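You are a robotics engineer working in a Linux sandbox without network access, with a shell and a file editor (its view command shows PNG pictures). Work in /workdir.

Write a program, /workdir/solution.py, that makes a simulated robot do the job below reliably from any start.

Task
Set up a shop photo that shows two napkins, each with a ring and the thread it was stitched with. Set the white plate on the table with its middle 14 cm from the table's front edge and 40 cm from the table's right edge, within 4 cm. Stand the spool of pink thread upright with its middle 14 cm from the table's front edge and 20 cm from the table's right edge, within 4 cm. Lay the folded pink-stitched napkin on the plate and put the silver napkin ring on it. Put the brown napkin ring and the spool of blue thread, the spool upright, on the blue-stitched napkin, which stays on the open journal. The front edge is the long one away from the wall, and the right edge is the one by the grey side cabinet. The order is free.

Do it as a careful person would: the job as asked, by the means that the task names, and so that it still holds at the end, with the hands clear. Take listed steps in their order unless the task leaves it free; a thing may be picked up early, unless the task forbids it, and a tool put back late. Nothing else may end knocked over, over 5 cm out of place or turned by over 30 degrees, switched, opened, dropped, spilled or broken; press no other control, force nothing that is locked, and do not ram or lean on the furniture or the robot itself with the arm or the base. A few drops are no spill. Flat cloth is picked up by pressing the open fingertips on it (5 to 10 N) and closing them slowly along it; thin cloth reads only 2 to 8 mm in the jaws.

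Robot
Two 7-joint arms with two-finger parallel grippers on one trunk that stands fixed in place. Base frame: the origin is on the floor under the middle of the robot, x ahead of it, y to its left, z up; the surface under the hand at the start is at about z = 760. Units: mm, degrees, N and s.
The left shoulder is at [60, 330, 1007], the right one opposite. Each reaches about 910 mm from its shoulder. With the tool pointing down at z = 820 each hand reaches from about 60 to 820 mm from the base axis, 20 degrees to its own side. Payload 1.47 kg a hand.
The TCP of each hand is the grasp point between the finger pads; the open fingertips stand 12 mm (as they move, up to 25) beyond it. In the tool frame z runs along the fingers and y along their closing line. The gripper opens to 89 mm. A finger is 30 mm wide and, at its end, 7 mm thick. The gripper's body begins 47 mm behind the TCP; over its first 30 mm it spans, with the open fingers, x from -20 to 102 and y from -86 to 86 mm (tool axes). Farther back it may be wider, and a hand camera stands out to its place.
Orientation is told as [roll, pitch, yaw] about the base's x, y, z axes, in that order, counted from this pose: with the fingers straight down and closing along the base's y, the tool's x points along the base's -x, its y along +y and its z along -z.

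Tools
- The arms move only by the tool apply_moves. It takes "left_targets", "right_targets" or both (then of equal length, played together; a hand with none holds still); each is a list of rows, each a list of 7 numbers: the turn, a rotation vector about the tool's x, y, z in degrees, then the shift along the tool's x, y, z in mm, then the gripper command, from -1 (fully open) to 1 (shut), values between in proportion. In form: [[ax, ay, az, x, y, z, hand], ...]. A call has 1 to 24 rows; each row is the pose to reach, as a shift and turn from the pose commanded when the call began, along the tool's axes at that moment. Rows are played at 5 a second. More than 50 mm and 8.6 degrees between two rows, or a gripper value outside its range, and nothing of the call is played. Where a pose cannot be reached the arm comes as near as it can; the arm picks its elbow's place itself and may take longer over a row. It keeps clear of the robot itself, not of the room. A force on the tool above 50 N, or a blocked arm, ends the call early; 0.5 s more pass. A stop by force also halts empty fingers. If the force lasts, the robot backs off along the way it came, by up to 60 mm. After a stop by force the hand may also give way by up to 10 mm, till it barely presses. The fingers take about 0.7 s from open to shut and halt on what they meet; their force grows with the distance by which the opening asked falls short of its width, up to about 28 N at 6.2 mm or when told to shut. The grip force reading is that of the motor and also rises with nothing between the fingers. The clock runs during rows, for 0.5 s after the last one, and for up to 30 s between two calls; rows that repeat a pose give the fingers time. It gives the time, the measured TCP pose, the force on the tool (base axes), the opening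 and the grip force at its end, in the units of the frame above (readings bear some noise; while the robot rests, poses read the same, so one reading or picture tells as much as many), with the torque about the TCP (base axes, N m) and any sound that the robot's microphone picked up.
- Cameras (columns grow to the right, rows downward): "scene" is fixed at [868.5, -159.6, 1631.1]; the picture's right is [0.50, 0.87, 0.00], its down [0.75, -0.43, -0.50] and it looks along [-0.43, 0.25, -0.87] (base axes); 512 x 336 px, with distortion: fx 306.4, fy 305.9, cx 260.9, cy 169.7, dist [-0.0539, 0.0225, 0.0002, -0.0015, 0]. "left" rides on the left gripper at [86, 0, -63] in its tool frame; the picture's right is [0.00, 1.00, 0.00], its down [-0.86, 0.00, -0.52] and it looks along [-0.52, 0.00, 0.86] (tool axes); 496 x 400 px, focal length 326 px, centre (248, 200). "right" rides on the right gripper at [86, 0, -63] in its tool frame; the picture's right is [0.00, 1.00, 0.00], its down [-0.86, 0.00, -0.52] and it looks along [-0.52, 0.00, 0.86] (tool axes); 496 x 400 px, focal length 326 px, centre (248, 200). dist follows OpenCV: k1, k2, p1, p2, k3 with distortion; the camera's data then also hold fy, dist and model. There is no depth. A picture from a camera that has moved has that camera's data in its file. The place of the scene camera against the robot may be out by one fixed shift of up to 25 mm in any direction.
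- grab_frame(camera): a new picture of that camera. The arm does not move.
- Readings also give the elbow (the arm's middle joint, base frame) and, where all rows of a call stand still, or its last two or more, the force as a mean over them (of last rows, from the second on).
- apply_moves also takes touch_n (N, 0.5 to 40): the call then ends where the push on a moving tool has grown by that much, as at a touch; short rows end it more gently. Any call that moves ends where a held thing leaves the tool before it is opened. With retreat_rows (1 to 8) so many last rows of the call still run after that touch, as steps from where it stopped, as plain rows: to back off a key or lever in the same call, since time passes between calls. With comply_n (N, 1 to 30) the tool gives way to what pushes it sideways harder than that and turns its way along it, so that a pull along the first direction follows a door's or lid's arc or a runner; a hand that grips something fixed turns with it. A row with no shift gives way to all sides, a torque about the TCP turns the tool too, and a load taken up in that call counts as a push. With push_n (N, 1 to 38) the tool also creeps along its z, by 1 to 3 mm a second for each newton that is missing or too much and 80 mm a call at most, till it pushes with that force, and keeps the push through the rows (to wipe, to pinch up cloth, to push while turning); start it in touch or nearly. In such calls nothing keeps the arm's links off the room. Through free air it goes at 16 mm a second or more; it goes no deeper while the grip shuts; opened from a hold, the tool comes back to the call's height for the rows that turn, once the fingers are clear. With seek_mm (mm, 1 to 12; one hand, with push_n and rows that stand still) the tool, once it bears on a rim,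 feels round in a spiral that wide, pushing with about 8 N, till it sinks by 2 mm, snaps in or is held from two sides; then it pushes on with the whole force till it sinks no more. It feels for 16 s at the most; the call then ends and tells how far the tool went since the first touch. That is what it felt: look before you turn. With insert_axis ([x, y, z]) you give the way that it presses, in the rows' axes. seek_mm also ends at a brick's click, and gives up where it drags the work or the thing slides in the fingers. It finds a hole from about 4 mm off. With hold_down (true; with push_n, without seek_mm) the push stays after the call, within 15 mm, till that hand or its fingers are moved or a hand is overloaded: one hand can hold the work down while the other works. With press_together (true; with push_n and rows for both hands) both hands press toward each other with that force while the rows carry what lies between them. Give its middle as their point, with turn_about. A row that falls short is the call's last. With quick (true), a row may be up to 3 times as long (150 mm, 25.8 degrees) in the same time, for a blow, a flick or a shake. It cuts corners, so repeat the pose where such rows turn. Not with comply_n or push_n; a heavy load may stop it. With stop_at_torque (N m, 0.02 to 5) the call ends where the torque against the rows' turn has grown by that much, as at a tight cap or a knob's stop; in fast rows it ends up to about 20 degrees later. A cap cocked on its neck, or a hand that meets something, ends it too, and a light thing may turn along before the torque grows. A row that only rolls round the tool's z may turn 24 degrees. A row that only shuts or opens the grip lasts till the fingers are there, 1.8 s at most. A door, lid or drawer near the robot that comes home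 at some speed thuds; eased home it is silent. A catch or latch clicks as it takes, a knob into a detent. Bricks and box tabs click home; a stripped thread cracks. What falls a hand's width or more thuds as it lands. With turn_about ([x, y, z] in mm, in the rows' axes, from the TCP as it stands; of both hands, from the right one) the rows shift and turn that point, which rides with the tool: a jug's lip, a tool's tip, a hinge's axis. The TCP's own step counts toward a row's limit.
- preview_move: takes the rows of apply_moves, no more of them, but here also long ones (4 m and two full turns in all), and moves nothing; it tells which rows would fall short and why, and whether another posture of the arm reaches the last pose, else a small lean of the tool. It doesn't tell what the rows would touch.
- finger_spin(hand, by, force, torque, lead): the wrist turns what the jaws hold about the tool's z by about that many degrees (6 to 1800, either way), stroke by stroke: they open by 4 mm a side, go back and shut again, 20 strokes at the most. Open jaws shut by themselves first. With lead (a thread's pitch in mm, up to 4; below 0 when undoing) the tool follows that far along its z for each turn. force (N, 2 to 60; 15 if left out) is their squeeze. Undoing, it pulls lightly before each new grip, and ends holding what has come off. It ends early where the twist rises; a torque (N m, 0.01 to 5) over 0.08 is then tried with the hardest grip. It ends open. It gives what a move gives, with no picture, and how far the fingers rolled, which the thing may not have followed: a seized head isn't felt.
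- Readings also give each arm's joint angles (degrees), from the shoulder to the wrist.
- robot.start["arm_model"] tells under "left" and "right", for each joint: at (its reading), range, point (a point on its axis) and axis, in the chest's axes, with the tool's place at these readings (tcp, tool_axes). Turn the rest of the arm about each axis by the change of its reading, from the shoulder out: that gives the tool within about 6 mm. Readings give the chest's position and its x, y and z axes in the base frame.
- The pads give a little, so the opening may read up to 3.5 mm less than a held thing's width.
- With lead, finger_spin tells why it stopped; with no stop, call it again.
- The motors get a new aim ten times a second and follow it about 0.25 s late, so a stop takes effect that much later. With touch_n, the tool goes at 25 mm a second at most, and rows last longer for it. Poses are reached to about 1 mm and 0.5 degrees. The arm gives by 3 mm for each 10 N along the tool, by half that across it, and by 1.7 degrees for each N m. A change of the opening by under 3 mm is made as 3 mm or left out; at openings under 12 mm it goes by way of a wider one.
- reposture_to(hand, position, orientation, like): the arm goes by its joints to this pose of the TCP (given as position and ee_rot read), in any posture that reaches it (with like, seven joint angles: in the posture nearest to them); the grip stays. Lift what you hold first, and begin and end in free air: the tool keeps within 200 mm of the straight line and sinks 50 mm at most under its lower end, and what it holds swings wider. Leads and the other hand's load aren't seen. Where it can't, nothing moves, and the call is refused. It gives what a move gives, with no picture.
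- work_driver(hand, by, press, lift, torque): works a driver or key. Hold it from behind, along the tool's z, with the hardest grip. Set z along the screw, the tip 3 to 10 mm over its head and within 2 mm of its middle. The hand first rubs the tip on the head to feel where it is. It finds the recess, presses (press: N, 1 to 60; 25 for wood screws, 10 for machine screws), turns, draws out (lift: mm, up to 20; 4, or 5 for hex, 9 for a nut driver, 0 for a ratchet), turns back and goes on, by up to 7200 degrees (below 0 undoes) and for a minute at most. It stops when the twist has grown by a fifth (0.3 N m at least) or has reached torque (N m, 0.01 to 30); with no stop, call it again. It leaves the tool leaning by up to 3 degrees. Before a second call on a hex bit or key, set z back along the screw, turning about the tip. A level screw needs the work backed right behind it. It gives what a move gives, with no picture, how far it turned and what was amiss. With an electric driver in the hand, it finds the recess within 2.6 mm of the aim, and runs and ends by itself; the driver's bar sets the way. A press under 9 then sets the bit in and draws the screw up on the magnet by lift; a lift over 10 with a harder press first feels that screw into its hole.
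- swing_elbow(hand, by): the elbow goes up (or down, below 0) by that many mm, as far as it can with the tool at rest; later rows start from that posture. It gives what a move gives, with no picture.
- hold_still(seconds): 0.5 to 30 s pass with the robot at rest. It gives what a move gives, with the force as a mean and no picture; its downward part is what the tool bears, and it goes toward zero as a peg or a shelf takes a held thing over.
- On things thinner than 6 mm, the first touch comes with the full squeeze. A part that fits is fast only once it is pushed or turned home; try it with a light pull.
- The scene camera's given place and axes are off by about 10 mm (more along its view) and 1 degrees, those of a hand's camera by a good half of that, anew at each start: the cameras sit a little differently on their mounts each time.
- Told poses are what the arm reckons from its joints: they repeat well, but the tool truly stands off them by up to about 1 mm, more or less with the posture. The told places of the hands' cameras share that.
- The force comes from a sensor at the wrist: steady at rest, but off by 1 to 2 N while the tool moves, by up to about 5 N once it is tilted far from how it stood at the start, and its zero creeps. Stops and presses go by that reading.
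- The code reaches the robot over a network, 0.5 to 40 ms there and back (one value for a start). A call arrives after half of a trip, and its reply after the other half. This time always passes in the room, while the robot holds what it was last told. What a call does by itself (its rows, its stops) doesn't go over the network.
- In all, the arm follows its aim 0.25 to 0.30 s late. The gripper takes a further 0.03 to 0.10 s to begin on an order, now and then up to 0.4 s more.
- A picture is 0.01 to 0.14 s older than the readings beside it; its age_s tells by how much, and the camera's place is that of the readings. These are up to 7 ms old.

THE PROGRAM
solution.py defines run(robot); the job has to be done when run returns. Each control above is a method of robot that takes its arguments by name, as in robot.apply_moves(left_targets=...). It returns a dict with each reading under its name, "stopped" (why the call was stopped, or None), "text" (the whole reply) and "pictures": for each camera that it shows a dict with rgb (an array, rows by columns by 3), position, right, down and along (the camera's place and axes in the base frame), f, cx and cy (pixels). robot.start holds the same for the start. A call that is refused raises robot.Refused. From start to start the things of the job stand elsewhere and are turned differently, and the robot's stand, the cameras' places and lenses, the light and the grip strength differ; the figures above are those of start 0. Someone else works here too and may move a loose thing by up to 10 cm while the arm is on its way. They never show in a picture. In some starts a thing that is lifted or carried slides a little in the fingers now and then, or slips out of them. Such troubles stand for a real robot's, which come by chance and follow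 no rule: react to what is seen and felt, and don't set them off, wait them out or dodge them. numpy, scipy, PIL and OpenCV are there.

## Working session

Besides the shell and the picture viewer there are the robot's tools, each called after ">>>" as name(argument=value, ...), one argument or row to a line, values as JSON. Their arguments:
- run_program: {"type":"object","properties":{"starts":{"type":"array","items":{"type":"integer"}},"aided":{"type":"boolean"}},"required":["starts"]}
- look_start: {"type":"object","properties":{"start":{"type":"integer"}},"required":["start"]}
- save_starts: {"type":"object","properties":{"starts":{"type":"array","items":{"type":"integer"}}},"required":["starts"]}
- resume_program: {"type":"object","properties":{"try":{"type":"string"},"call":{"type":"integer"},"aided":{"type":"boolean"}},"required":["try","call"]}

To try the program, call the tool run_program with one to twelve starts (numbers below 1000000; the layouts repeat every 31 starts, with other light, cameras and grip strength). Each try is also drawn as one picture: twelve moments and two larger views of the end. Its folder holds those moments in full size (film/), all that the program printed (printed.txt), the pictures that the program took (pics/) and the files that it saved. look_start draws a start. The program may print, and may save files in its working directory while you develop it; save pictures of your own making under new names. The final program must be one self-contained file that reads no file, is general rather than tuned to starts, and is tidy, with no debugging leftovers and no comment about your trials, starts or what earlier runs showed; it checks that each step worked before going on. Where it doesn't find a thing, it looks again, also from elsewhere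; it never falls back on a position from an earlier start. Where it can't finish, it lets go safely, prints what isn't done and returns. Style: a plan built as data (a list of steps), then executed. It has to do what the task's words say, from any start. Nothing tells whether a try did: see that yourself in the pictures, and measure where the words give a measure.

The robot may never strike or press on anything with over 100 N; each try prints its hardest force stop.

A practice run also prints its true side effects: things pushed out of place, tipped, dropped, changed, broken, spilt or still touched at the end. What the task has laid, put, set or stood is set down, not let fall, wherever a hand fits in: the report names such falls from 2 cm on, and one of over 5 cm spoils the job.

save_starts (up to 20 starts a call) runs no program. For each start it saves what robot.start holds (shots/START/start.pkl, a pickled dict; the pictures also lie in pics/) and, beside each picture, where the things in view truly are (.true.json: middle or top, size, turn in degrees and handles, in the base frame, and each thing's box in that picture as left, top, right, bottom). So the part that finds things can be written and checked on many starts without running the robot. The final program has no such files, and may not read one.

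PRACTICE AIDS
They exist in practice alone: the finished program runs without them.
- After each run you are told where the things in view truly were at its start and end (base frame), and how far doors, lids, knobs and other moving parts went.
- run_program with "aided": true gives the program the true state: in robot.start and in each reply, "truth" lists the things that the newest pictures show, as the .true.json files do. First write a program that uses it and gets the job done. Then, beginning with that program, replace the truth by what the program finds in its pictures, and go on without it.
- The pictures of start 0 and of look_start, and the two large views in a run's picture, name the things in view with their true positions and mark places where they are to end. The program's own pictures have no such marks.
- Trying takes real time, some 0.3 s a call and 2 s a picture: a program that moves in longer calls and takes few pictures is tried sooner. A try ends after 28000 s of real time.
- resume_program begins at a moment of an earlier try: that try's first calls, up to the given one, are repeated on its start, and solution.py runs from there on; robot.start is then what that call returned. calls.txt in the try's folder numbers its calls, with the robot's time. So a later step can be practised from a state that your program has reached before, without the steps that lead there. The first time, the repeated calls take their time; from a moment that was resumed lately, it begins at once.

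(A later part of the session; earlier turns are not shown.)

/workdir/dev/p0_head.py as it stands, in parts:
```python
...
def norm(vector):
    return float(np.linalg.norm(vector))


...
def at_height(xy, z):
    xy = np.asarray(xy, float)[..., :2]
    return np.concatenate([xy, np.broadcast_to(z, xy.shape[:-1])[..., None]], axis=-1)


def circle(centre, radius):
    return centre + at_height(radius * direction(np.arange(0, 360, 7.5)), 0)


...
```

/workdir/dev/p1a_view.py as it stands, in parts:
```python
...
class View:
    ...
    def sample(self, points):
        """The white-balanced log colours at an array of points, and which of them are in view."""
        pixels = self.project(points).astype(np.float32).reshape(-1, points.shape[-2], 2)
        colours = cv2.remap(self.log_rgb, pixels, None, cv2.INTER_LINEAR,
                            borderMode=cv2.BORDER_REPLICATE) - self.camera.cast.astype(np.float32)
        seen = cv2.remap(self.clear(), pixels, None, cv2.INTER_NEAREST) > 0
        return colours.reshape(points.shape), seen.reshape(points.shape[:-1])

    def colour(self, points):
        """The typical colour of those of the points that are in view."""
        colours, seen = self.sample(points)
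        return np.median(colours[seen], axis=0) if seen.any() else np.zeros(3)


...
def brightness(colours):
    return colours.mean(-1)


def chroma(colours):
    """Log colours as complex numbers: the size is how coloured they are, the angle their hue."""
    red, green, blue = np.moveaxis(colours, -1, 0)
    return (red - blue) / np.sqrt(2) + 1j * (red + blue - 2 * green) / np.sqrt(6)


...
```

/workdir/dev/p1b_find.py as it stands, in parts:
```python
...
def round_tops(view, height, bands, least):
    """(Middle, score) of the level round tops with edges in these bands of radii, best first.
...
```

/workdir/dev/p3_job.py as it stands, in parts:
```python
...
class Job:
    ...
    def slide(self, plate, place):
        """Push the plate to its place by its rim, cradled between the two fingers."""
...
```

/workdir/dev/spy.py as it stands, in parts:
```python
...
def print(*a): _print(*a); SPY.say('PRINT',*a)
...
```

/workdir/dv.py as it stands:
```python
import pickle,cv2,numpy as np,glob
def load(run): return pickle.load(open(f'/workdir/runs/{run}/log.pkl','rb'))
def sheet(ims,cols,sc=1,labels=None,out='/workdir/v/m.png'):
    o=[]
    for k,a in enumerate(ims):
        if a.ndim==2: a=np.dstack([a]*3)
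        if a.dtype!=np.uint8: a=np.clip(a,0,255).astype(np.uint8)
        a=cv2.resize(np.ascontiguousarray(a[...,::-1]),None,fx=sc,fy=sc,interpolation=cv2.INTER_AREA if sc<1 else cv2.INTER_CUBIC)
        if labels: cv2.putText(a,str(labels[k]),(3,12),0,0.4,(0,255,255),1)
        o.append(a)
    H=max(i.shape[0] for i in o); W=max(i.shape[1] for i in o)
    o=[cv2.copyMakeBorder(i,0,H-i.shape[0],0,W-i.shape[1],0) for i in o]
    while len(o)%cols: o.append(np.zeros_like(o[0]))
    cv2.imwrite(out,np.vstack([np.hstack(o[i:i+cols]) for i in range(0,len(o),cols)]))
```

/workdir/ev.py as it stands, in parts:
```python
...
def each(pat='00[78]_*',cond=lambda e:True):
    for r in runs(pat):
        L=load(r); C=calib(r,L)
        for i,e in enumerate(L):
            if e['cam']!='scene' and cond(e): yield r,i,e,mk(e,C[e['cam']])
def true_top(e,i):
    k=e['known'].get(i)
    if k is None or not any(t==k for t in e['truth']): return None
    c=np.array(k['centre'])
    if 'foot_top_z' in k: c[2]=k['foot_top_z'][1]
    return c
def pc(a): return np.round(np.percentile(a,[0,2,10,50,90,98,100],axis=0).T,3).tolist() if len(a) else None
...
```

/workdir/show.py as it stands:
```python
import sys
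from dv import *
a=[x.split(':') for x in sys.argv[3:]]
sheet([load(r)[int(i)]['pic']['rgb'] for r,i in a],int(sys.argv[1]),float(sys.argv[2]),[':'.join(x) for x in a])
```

```bash
cd /workdir && head -230 runs/010_start4/log.txt | cut -c1-170 | grep -v "survey left\|survey right" | awk '!/^[0-9.]+ locate/'
```

```text
reposture left
reposture right
pic 0 left survey
pic 1 left survey
pic 2 left survey
pic 3 left survey
pic 4 left survey
pic 5 left survey
pic 6 right survey
pic 7 right survey
pic 8 right survey
pic 9 right survey
pic 10 right survey
pic 11 right survey
CAL 6 127 [ 1.3  1.4  5.6 -0.2  0.2  0.1]
CAL 6 816 [ 1.7 -0.  -4.6  0.  -1.2  0.6]
   saw plate [362.1 141.4 760. ] 0  err 6.2 
pic 12 right locate:bnap
   saw bnap [764.8 143.8 783. ] -15  err 1.5 
pic 13 right locate:brown
   saw brown [446.4 -30.3 760. ] 0  err 1.7 
63.5 stand:brown right [440.9, -459.9, 1008.3] F [0.2, -0.6, 0.0] w 88.7 0.1  
66.6 stand:brown left [437.7, -22.5, 893.2] F [0.3, 0.2, 0.3] w 66.0 0.1  
67.8 stand:brown left [437.9, -21.9, 844.5] F [-0.2, 0.0, 0.2] w 66.0 0.2  
pic 14 left confirm:brown stand:brown
   saw brown [447.9 -31.7 760. ] 0  err 1.9 
pic 15 left confirm:brown stand:brown
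   saw brown [448.5 -31.7 760. ] 0  err 2.5 
69.3 stand:brown left [441.1, -23.8, 844.7] F [-0.2, 0.0, 0.3] w 66.0 0.1  
72.3 stand:brown left [446.6, -29.7, 791.9] F [-0.1, 0.0, 0.2] w 66.0 0.0  
73.8 stand:brown left [446.5, -29.7, 792.0] F [-0.2, 0.0, 0.7] w 45.9 11.1  
75.0 stand:brown left [446.5, -29.7, 792.0] F [0.0, 0.1, 0.5] w 45.9 26.9  
76.8 stand:brown left [441.1, -24.4, 836.6] F [-0.3, 0.1, -0.1] w 45.9 26.1  
82.3 stand:brown left [710.5, 136.3, 837.4] F [-0.1, -0.3, 0.2] w 45.9 26.2  
84.1 stand:brown left [769.8, 170.9, 836.0] F [-0.1, -0.3, 0.0] w 45.9 26.2  
pic 16 left follow stand:brown
   TRUE brown [446.0, -32.0, 774.0] -> [771.0, 171.0, 818.0] 0 None None
85.7 stand:brown left [769.8, 171.1, 825.4] F [-0.2, 0.0, -0.1] w 45.9 26.5  
86.7 stand:brown left [769.5, 171.0, 824.5] F [-0.4, 0.1, 0.0] w 45.9 26.6  
87.7 stand:brown left [769.8, 171.1, 822.6] F [-0.3, 0.0, 0.1] w 45.9 27.0  
88.7 stand:brown left [770.7, 170.6, 822.4] F [-0.5, -0.1, 0.1] w 45.9 26.2  
89.6 stand:brown left [769.8, 171.1, 820.6] F [-0.2, -0.1, 0.0] w 45.9 26.8  
90.6 stand:brown left [769.8, 171.0, 819.2] F [-0.2, -0.1, 0.0] w 45.9 26.8  
91.6 stand:brown left [769.6, 170.8, 818.0] F [-0.3, -0.4, 0.2] w 45.9 26.8  
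92.5 stand:brown left [769.7, 170.9, 817.3] F [-0.2, -0.2, 1.1] w 45.9 26.5  
94.3 stand:brown left [769.6, 170.8, 817.1] F [-0.1, -0.2, 0.2] w 59.2 0.0  
96.1 stand:brown left [761.2, 172.1, 868.0] F [-0.2, -0.2, 0.0] w 59.2 0.1  
pic 17 left locate:bnap
   TRUE brown [771.0, 171.0, 818.0] -> [771.0, 171.0, 799.0] 0 None None
   saw bnap [764.8 144.6 783. ] -15  err 2.0 
pic 18 left locate:brown
   MISS brown
pic 19 left locate:brown
   saw brown [770.5 170.1 768. ] 0  err 1.1 
pic 20 left locate:brown
   MISS brown
pic 21 left locate:plate
   saw plate [359.6 136.  760. ] 0  err 0.6 
110.4 slide left [440.3, 460.6, 1006.3] F [-0.3, -0.4, 0.3] w 88.7 0.2  
114.4 slide right [364.4, 22.0, 895.8] F [-0.2, -0.5, 0.0] w 59.8 0.0  
115.3 slide right [364.7, 22.2, 860.1] F [0.0, -0.6, 0.0] w 59.8 0.0  
pic 22 right confirm:plate slide
   MISS plate
PRINT the white plate 140 mm from the front edge and 400 mm from the right one: the white plate is not where it was
116.7 withdraw right [365.4, 21.8, 895.2] F [-0.2, -0.5, 0.0] w 59.8 0.1  
pic 23 right locate:plate
   saw plate [358.6 138.  760. ] 0  err 2.0 
121.6 slide right [362.6, 22.4, 895.5] F [-0.2, -0.3, 0.0] w 59.8 0.1  
122.5 slide right [362.7, 24.0, 859.4] F [-0.3, -0.4, 0.0] w 59.8 0.0  
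pic 24 right confirm:plate slide
   MISS plate
PRINT the white plate 140 mm from the front edge and 400 mm from the right one: the white plate is not where it was
123.9 withdraw right [362.8, 23.4, 895.2] F [-0.2, -0.3, 0.2] w 59.8 0.0  
pic 25 right locate:plate
   saw plate [359.2 137.3 760. ] 0  err 1.3 
128.7 slide right [364.3, 23.1, 894.4] F [-0.3, -0.5, 0.3] w 59.8 0.1  
129.7 slide right [364.2, 23.1, 860.0] F [-0.2, -0.4, 0.1] w 59.8 0.1  
pic 26 right confirm:plate slide
   MISS plate
PRINT the white plate 140 mm from the front edge and 400 mm from the right one: the white plate is not where it was
131.0 withdraw right [364.1, 22.8, 895.5] F [-0.1, -0.5, 0.1] w 59.8 0.1  
pic 27 right locate:plate
   saw plate [359.7 138.1 760. ] 0  err 2.2 
135.8 slide right [365.2, 24.4, 895.3] F [-0.2, -0.4, 0.2] w 59.8 0.0  
136.8 slide right [365.7, 23.1, 859.5] F [0.1, -0.2, 0.1] w 59.8 0.1  
pic 28 right confirm:plate slide
   MISS plate
PRINT the white plate 140 mm from the front edge and 400 mm from the right one: the white plate is not where it was
138.2 withdraw right [365.0, 22.7, 895.0] F [-0.1, -0.3, 0.1] w 59.8 0.0  
pic 29 right locate:plate
   saw plate [358.4 137.1 760. ] 0  err 1.2 
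143.0 slide right [363.3, 21.7, 894.9] F [0.2, -0.7, 0.1] w 59.8 0.1  
144.0 slide right [362.3, 22.7, 860.7] F [-0.2, -0.3, 0.1] w 59.8 0.0  
pic 30 right confirm:plate slide
   MISS plate
PRINT the white plate 140 mm from the front edge and 400 mm from the right one: the white plate is not where it was
145.3 withdraw right [362.5, 23.5, 895.1] F [0.2, -0.3, 0.1] w 59.8 0.0  
pic 31 right locate:plate
   saw plate [359.1 137.2 760. ] 0  err 1.2 
150.1 slide right [363.0, 22.5, 895.2] F [-0.2, -0.4, -0.1] w 59.8 0.1  
151.1 slide right [363.6, 22.9, 859.3] F [0.0, -0.4, -0.1] w 59.8 0.1  
pic 32 right confirm:plate slide
   MISS plate
PRINT the white plate 140 mm from the front edge and 400 mm from the right one: the white plate is not where it was
152.4 withdraw right [364.5, 22.7, 895.7] F [0.0, -0.4, 0.2] w 59.8 0.1  
pic 33 right locate:plate
   saw plate [359.9 137.3 760. ] 0  err 1.6 
pic 34 right locate:pink
   saw pink [574.9 -80.3 760. ] 0  err 1.7 
159.0 stand:pink right [553.1, -89.4, 851.2] F [0.2, -0.6, 0.4] w 47.9 0.1  
pic 35 right confirm:pink stand:pink
   saw pink [575.  -80.6 760. ] 0  err 1.4 
pic 36 right confirm:pink stand:pink
   saw pink [574.3 -80.8 760. ] 0  err 1.4 
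160.6 stand:pink right [552.4, -92.4, 851.2] F [0.3, -0.6, 0.5] w 47.9 0.2  
163.7 stand:pink right [569.3, -83.4, 798.6] F [0.2, -0.5, 0.6] w 47.9 0.0  
165.7 stand:pink right [569.3, -83.4, 798.8] F [0.2, -0.5, 0.6] w 27.2 7.5  
166.9 stand:pink right [569.3, -83.4, 798.8] F [0.2, -0.7, 0.8] w 27.2 26.3  
168.6 stand:pink right [554.5, -89.6, 842.6] F [0.2, -0.7, 0.2] w 27.2 26.4  
173.0 stand:pink right [350.2, 48.4, 843.2] F [0.1, -0.4, 0.5] w 27.2 26.6  
176.0 stand:pink right [350.3, 48.5, 813.9] F [0.5, -0.5, 1.1] w 27.2 26.3 stopped in row 12 (right hand): the force on the tool changed by as much as was  
177.0 stand:pink right [350.2, 48.6, 813.9] F [0.2, -0.7, 3.4] w 27.2 26.1  
178.5 stand:pink right [349.5, 48.2, 813.1] F [0.3, -0.4, 0.5] w 41.1 0.1  
180.3 stand:pink right [339.0, 33.9, 860.9] F [0.2, -0.4, 0.7] w 41.1 0.1  
pic 37 right locate:pink
   TRUE pink [575.0, -82.0, 783.0] -> [352.0, 72.0, 790.0] 18 None None
   saw pink [352.7  81.4 760. ] 0  err 9.5 
185.2 stand:pink right [439.1, -460.7, 1006.5] F [-0.1, -0.3, 0.4] w 88.7 0.0  
187.8 stand:pink left [342.6, 87.7, 894.8] F [0.3, -0.1, 0.5] w 48.3 0.0  
189.0 stand:pink left [344.2, 89.5, 850.1] F [-0.1, 0.2, 0.3] w 48.3 0.1  
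pic 38 left confirm:pink stand:pink
   MISS pink
PRINT the pink spool 140 mm from the front edge and 200 mm from the right one: the pink spool is not where it was
190.4 withdraw left [344.0, 90.1, 894.6] F [0.1, 0.2, 0.0] w 48.3 0.1  
pic 39 left locate:pink
   saw pink [354.5  78.7 760. ] 0  err 7.1 
193.7 stand:pink left [345.7, 85.6, 894.5] F [0.0, 0.2, 0.1] w 48.3 0.0  
194.6 stand:pink left [345.0, 86.6, 850.5] F [0.3, 0.3, 0.1] w 48.3 0.2  
pic 40 left confirm:pink stand:pink
   MISS pink
PRINT the pink spool 140 mm from the front edge and 200 mm from the right one: the pink spool is not where it was
196.1 withdraw left [345.1, 86.8, 894.6] F [-0.1, 0.0, 0.1] w 48.3 0.0  
pic 41 left locate:pink
   saw pink [354.4  78.9 760. ] 0  err 7.3 
199.3 stand:pink left [346.2, 86.9, 895.5] F [0.0, -0.2, -0.2] w 48.3 0.0  
200.5 stand:pink left [345.4, 87.0, 849.2] F [-0.1, -0.1, 0.2] w 48.3 0.1  
pic 42 left confirm:pink stand:pink
   MISS pink
PRINT the pink spool 140 mm from the front edge and 200 mm from the right one: the pink spool is not where it was
201.9 withdraw left [344.6, 87.3, 895.2] F [0.0, -0.1, 0.3] w 48.3 0.0  
pic 43 left locate:pink
   saw pink [354.4  79.1 760. ] 0  err 7.5 
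205.2 stand:pink left [345.3, 86.3, 895.8] F [-0.2, 0.1, 0.5] w 48.3 0.0  
206.4 stand:pink left [345.4, 87.9, 849.1] F [0.1, -0.1, 0.3] w 48.3 0.0  
pic 44 left confirm:pink stand:pink
   MISS pink
PRINT the pink spool 140 mm from the front edge and 200 mm from the right one: the pink spool is not where it was
207.8 withdraw left [345.0, 86.8, 895.2] F [-0.1, -0.3, 0.2] w 48.3 0.1  
pic 45 left locate:pink
   saw pink [354.3  79.1 760. ] 0  err 7.4 
211.1 stand:pink left [345.2, 86.9, 894.9] F [-0.1, 0.0, 0.4] w 48.3 0.1  
212.2 stand:pink left [344.6, 87.3, 849.4] F [0.1, -0.3, 0.1] w 48.3 0.0  
pic 46 left confirm:pink stand:pink
   MISS pink
PRINT the pink spool 140 mm from the front edge and 200 mm from the right one: the pink spool is not where it was
213.6 withdraw left [344.9, 87.5, 895.5] F [-0.2, 0.1, 0.0] w 48.3 0.2  
pic 47 left locate:pink
   saw pink [354.5  78.9 760. ] 0  err 7.3 
pic 48 left locate:bnap
   saw bnap [764.6 144.3 783. ] -15  err 1.9 
pic 49 left locate:blue
   saw blue [765.9 -86.7 760. ] 0  err 1.9 
225.1 stand:blue left [441.2, 460.4, 1008.2] F [-0.3, 0.0, 0.0] w 88.4 0.0  
228.1 stand:blue right [707.1, -105.1, 893.3] F [0.1, 0.1, 1.9] w 47.6 0.0  
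229.0 stand:blue right [708.7, -107.3, 850.8] F [0.5, -0.1, 1.5] w 47.6 0.0  
pic 50 right confirm:blue stand:blue
   saw blue [764.6 -85.5 760. ] 0  err 1.6 
pic 51 right confirm:blue stand:blue
   saw blue [764.5 -85.4 760. ] 0  err 1.6 
230.6 stand:blue right [707.1, -105.6, 851.3] F [0.5, -0.2, 1.3] w 47.6 0.1  
234.3 stand:blue right [753.9, -89.1, 798.7] F [0.6, -0.1, 1.6] w 47.6 0.1  
236.3 stand:blue right [754.0, -88.7, 798.7] F [0.5, -0.3, 1.6] w 27.5 7.6  
237.5 stand:blue right [754.0, -88.7, 798.7] F [0.5, -0.2, 1.6] w 27.5 26.1  
239.7 stand:blue right [713.3, -102.6, 842.3] F [0.4, -0.2, 1.2] w 27.5 26.0  
243.4 stand:blue right [748.5, 100.7, 843.0] F [0.5, 0.0, 1.2] w 27.5 26.5  
pic 52 right follow stand:blue
   TRUE blue [764.0, -87.0, 783.0] -> [756.0, 108.0, 828.0] 1 None None
245.2 stand:blue right [748.6, 100.7, 832.1] F [0.3, 0.0, 1.3] w 27.5 26.3  
246.1 stand:blue right [748.8, 100.6, 830.7] F [0.5, 0.0, 1.4] w 27.5 26.5  
```

```bash
cd /workdir && grep -v "^[0-9.]* \(locate\|survey\)" runs/010_start7/log.txt | grep "pic\|saw\|MISS\|TRUE\|CAL\|PRINT\|PREVIEW\|lay\|slide" | cut -c1-140 | awk '/^pic/{printf "\n%s",$0;next}/^   /{printf " |%s",$0;next}{printf "\n%s",$0}' | cut -c1-200 | tail -n +14; python show.py 4 0.8 010_start4:{0,1,2,3,4,5,18,19,20,22,37,38}
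```

```text
CAL 6 700 [-1.2 -5.1  4.4  0.   0.1  0. ]
CAL 6 730 [ 1.2  2.1  8.2 -0.4  0.4  0. ] |   saw pink [520.7 -90.2 768. ] 0  err 7.7 
pic 12 right locate:bnap |   saw bnap [763.1 143.7 783. ] -15  err 3.0 
pic 13 right locate:brown |   saw brown [446.3  -9.7 760. ] 0  err 0.8 
pic 14 left confirm:brown stand:brown |   saw brown [448.8 -10.4 760. ] 0  err 1.9 
pic 15 left confirm:brown stand:brown |   saw brown [448.5 -10.5 760. ] 0  err 1.5 
pic 16 left follow stand:brown |   TRUE brown [447.0, -10.0, 774.0] -> [769.0, 171.0, 818.0] 0 None None
pic 17 left locate:bnap |   TRUE brown [769.0, 171.0, 818.0] -> [769.0, 171.0, 799.0] 0 None None |   saw bnap [765.  143.9 783. ] -15  err 1.4 
pic 18 left locate:brown |   saw brown [769.8 171.1 785. ] 0  err 0.8 
pic 19 left locate:plate |   saw plate [325.5 166.2 760. ] 0  err 0.9 
103.3 slide left [441.3, 459.5, 1006.1] F [0.0, 0.1, -0.4] w 88.8 0.0  
106.6 slide right [287.9, 58.1, 896.6] F [0.5, -0.7, 0.0] w 59.9 0.0  
107.5 slide right [289.4, 57.2, 859.9] F [-0.3, 0.5, 0.3] w 59.9 0.2  
pic 20 right confirm:plate slide |   MISS plate
PRINT the white plate 140 mm from the front edge and 400 mm from the right one: the white plate is not where it was
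pic 21 right locate:plate |   saw plate [323.9 167.1 760. ] 0  err 1.1 
112.9 slide right [285.9, 60.0, 894.2] F [0.0, -0.1, 0.3] w 59.9 0.0  
113.8 slide right [285.5, 58.8, 860.4] F [-0.1, -0.1, 0.2] w 59.9 0.1  
pic 22 right confirm:plate slide |   saw plate [327.  161.7 760. ] 0  err 5.7 
pic 23 right confirm:plate slide |   saw plate [326.8 163.2 760. ] 0  err 4.2 
118.0 slide right [285.9, 59.9, 787.5] F [0.3, 0.1, 0.2] w 59.9 0.1  
122.7 slide right [318.8, 151.9, 788.8] F [-1.2, -1.0, 0.3] w 59.9 0.7  
123.6 slide right [316.9, 148.4, 787.5] F [0.0, 0.1, 0.2] w 59.9 0.1  
pic 24 right locate:plate |   TRUE plate [325.0, 167.0, 768.0] -> [352.0, 252.0, 768.0] 0 None None |   saw plate [352.1 252.1 760. ] 0  err 0.2 
pic 25 right locate:plate |   saw plate [352.3 253.1 760. ] 0  err 1.2 
pic 26 right locate:plate |   saw plate [352.4 252.9 760. ] 0  err 1.0 
pic 27 right locate:pnap |   saw pnap [346.  510.2 763. ] 180  err 1.0 
136.8 lay right [441.6, -460.6, 1003.6] F [0.1, -0.1, 0.4] w 88.8 0.1  
137.8 lay right [440.0, -459.3, 1007.0] F [0.0, -0.1, 0.0] w 88.8 0.0  
139.3 lay left [346.4, 509.0, 895.2] F [0.5, 0.0, -0.1] w 88.8 0.1  
140.5 lay left [345.8, 511.2, 835.3] F [0.4, 0.3, 0.0] w 88.8 0.2  
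pic 28 left confirm:pnap lay |   saw pnap [350.1 511.6 763. ] 180  err 5.3 
pic 29 left confirm:pnap lay |   saw pnap [349.8 512.6 763. ] -180  err 5.5 
141.7 lay left [349.8, 512.1, 817.6] F [0.5, 0.3, -0.3] w 88.8 0.0  
144.8 lay left [350.8, 512.3, 775.1] F [0.0, 0.3, 1.0] w 88.8 0.2 stopped in row 13 (left hand): the force on the tool changed by as much as
146.2 lay left [351.0, 512.5, 774.6] F [-1.5, 0.1, 7.0] w 89.3 0.5  
151.1 lay left [350.9, 513.1, 787.3] F [0.7, 0.5, 6.6] w 3.9 21.7  
153.3 lay left [349.3, 512.9, 856.7] F [0.5, 0.1, -0.1] w 3.9 22.3  
154.2 lay left [350.0, 512.6, 859.6] F [0.1, 0.2, -0.4] w 3.9 21.8  
158.8 lay left [353.0, 252.1, 864.4] F [0.4, 0.1, -0.2] w 3.9 21.9  
pic 30 left follow lay |   TRUE pnap [345.0, 510.0, 762.0] -> [349.0, 253.0, 844.0] None 873.0 0.1
162.6 lay left [353.6, 252.2, 793.4] F [0.6, 0.2, 2.1] w 3.9 21.6 stopped in row 16 (left hand): the force on the tool changed by as much as
163.9 lay left [353.3, 252.4, 793.1] F [1.1, 0.9, 4.6] w 3.9 22.1  
171.1 lay left [353.8, 252.8, 780.6] F [-0.3, 0.5, 4.8] w 88.8 0.1  
172.6 lay left [353.4, 252.7, 892.9] F [0.2, 0.0, -0.4] w 88.8 0.2  
pic 31 left locate:plate |   TRUE pnap [349.0, 253.0, 844.0] -> [349.0, 253.0, 769.0] None 780.0 0.26 |   saw plate [353.7 250.8 760. ] 0  err 2.1 
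pic 32 left locate:pnap |   saw pnap [349.7 252.6 763. ] -175  err 0.8 
pic 33 left locate:pnap |   saw pnap [350.  252.7 763. ] -175  err 1.0 
pic 34 left locate:silver |   saw silver [323.5 -33.5 760. ] 0  err 0.7 
pic 35 left confirm:silver stand:silver |   saw silver [323.7 -33.4 760. ] 0  err 0.8 
pic 36 left confirm:silver stand:silver |   saw silver [324.2 -33.5 760. ] 0  err 1.3 
pic 37 left follow stand:silver |   TRUE silver [323.0, -33.0, 774.0] -> [349.0, 254.0, 818.0] 0 None None
pic 38 left locate:pnap |   TRUE silver [349.0, 254.0, 818.0] -> [350.0, 254.0, 782.0] 0 None None |   TRUE pnap [349.0, 253.0, 769.0] -> [347.0, 237.0, 769.0] None 786.0 0.26 |   saw silver [358.3 25
pic 39 right locate:silver |   MISS silver
pic 40 right locate:silver |   saw silver [351.2 252.6 760. ] 0  err 1.8 
pic 41 right locate:silver |   saw silver [348.8 254.1 768. ] 0  err 1.2 
pic 42 right locate:pink |   saw pink [513.3 -94.1 760. ] 0  err 0.7 
pic 43 right confirm:pink stand:pink |   saw pink [512.6 -94.8 760. ] 0  err 1.6 
pic 44 right confirm:pink stand:pink |   saw pink [512.9 -94.4 760. ] 0  err 1.1 
pic 45 right locate:pink |   TRUE pink [514.0, -94.0, 783.0] -> [356.0, 54.0, 781.0] 0 None None |   saw pink [354.4  53.2 760. ] 0  err 1.8 
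pic 46 right locate:bnap |   saw bnap [762.7 143.7 783. ] -15  err 3.4 
pic 47 right locate:blue |   saw blue [ 693.4 -106.9  760. ] 0  err 0.7 
pic 48 left confirm:blue stand:blue |   saw blue [ 694.9 -107.4  760. ] 0  err 1.0 
pic 49 left confirm:blue stand:blue |   saw blue [ 695.3 -106.7  760. ] 0  err 1.4 
pic 50 left follow stand:blue |   TRUE blue [694.0, -107.0, 783.0] -> [753.0, 110.0, 825.0] 0 None None
pic 51 left locate:bnap |   TRUE blue [753.0, 110.0, 825.0] -> [754.0, 109.0, 807.0] 0 None None |   saw bnap [764.6 144.1 783. ] -15  err 1.8 
pic 52 left locate:blue |   saw blue [754.5 109.1 776. ] 0  err 0.5 
pic 53 left locate:bnap |   saw bnap [764.8 143.8 783. ] -15  err 1.5 
pic 54 left locate:brown |   saw brown [770.1 171.6 785. ] 0  err 1.3 
pic 55 left locate:plate |   saw silver [360.7 249.3 785. ] 0  err 11.6  |   saw plate [353.3 251.8 760. ] 0  err 1.3 
pic 56 left locate:plate |   saw silver [360.8 249.2 785. ] 0  err 11.8  |   saw plate [353.5 252.  760. ] 0  err 1.5 
pic 57 left locate:pnap |   saw silver [357.7 247.9 776. ] 0  err 9.8  |   saw pnap [347.2 236.8 763. ] -175  err 0.3 
pic 58 left locate:pnap |   saw silver [358.1 247.8 776. ] 0  err 10.2  |   saw pnap [348.  237.4 763. ] -175  err 1.0 
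pic 59 right locate:silver |   MISS silver
pic 60 right locate:silver |   saw silver [350.5 252.6 760. ] 0  err 1.5 
pic 61 right locate:silver |   saw silver [348.9 254.3 768. ] 0  err 1.1 
pic 62 right locate:pink |   saw pnap [342.2 246.2 763. ] -170  err 10.4  |   saw pink [354.7  53.6 760. ] 0  err 1.3 
pic 63 right locate:bnap |   saw bnap [762.7 144.4 783. ] -15  err 3.6 
pic 64 right locate:blue |   saw blue [752.7 109.1 776. ] 0  err 1.3 
PRINT Everything is in its place.
```

View /workdir/v/m.png

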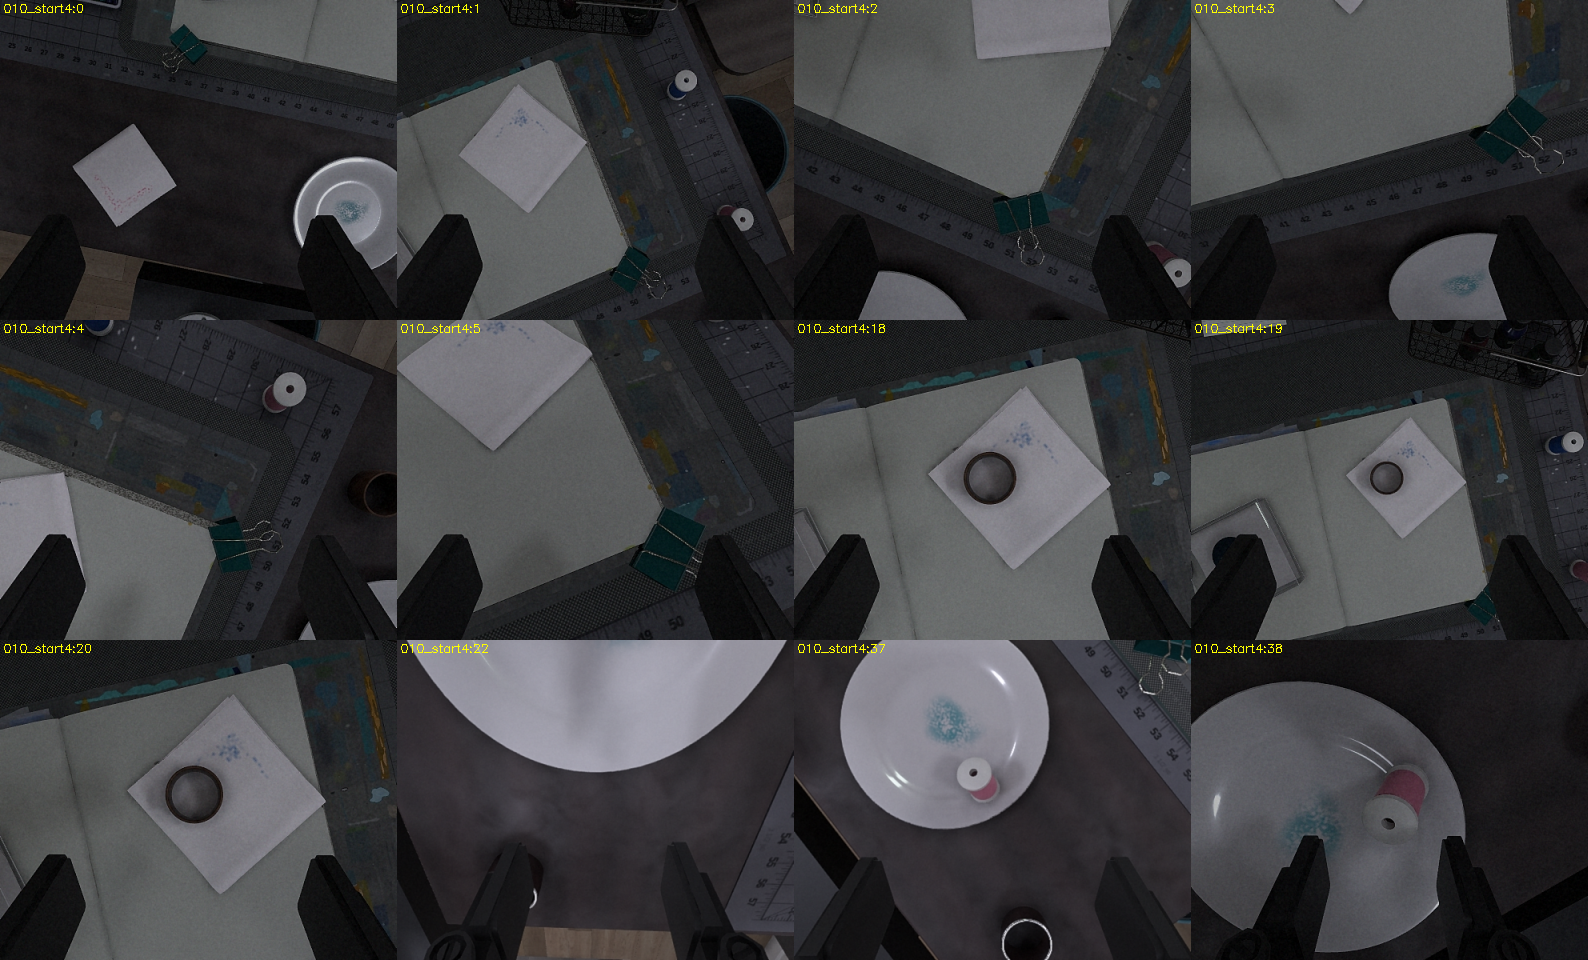

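```bash
cd /workdir && cat > t3.py <<'E'
from ev import *
from collections import defaultdict
S=defaultdict(list); ims=[];lab=[]
for r,i,e,v in each('0*',cond=lambda e:e['tag'].split()[0] in ('after','final','locate:brown','locate:silver','locate:pnap','locate:bnap')):
    for k in ('brown','silver'):
        c=true_top(e,k)
        if c is None or c[2]<792 or v.sample(circle(c,23))[1].mean()<.95: continue
        T=[(t,s) for t,s in round_tops(v,28,((19,23),),.3) if norm(v.slide(t,c[2])-c)<16]
        if not T: print('none',r,i,k); continue
        top,s=T[0]; rim,ins,out=(v.colour(circle(top,q)) for q in (20.8,9,32))
        b=brightness(np.array([v.sample(circle(top,q))[0] for q in (20,20.8,21.6)]))
        f=[s,brightness(rim-out),brightness(ins-out),brightness(out)-v.white,chroma(rim).real,np.percentile(b,90)-brightness(out),np.abs(np.diff(b[1])).mean(),np.abs(chroma(v.sample(circle(top,15))[0])).max()]
        S[k].append(f)
        if e['tag'] in('locate:silver','after silver') and k=='silver':
            t=np.arange(-35,35,.4); P=at_height(np.stack(np.meshgrid(c[0]+t,c[1]+t),-1),c[2]); ims.append(np.exp(v.sample(P)[0])-5); lab.append(f'{r[9:]} {i} {s:.2f} {f[1]:.2f}')
for k in S:
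    print(k,len(S[k]))
    for n,x in zip('score rim-out in-out out-white warm p90-out rough maxchroma'.split(),pc(S[k])): print('   ',n,x)
sheet(ims,9,1,lab)
E
python t3.py
```

```text
brown 48
    score [0.788, 0.801, 0.814, 0.87, 0.92, 0.931, 0.934]
    rim-out [-1.482, -1.438, -1.315, -1.188, -1.018, -0.954, -0.947]
    in-out [-1.666, -1.657, -1.203, -0.584, -0.437, -0.368, -0.343]
    out-white [-0.362, -0.343, -0.303, -0.21, -0.112, -0.084, -0.072]
    warm [0.048, 0.059, 0.069, 0.207, 0.253, 0.268, 0.27]
    p90-out [-1.127, -1.059, -0.858, -0.587, -0.386, -0.351, -0.32]
    rough [0.049, 0.049, 0.056, 0.072, 0.142, 0.149, 0.162]
    maxchroma [0.047, 0.052, 0.059, 0.19, 0.323, 0.338, 0.386]
silver 35
    score [0.5, 0.514, 0.543, 0.586, 0.678, 0.697, 0.698]
    rim-out [-0.989, -0.959, -0.786, -0.401, -0.255, -0.226, -0.218]
    in-out [-0.658, -0.624, -0.586, -0.509, -0.431, -0.414, -0.412]
    out-white [-0.282, -0.258, -0.2, -0.133, -0.109, -0.097, -0.097]
    warm [-0.017, -0.015, -0.01, 0.004, 0.028, 0.052, 0.056]
    p90-out [-0.222, -0.204, -0.186, -0.144, -0.03, 0.051, 0.082]
    rough [0.039, 0.041, 0.044, 0.14, 0.261, 0.295, 0.311]
    maxchroma [0.041, 0.042, 0.045, 0.053, 0.066, 0.087, 0.09]
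```

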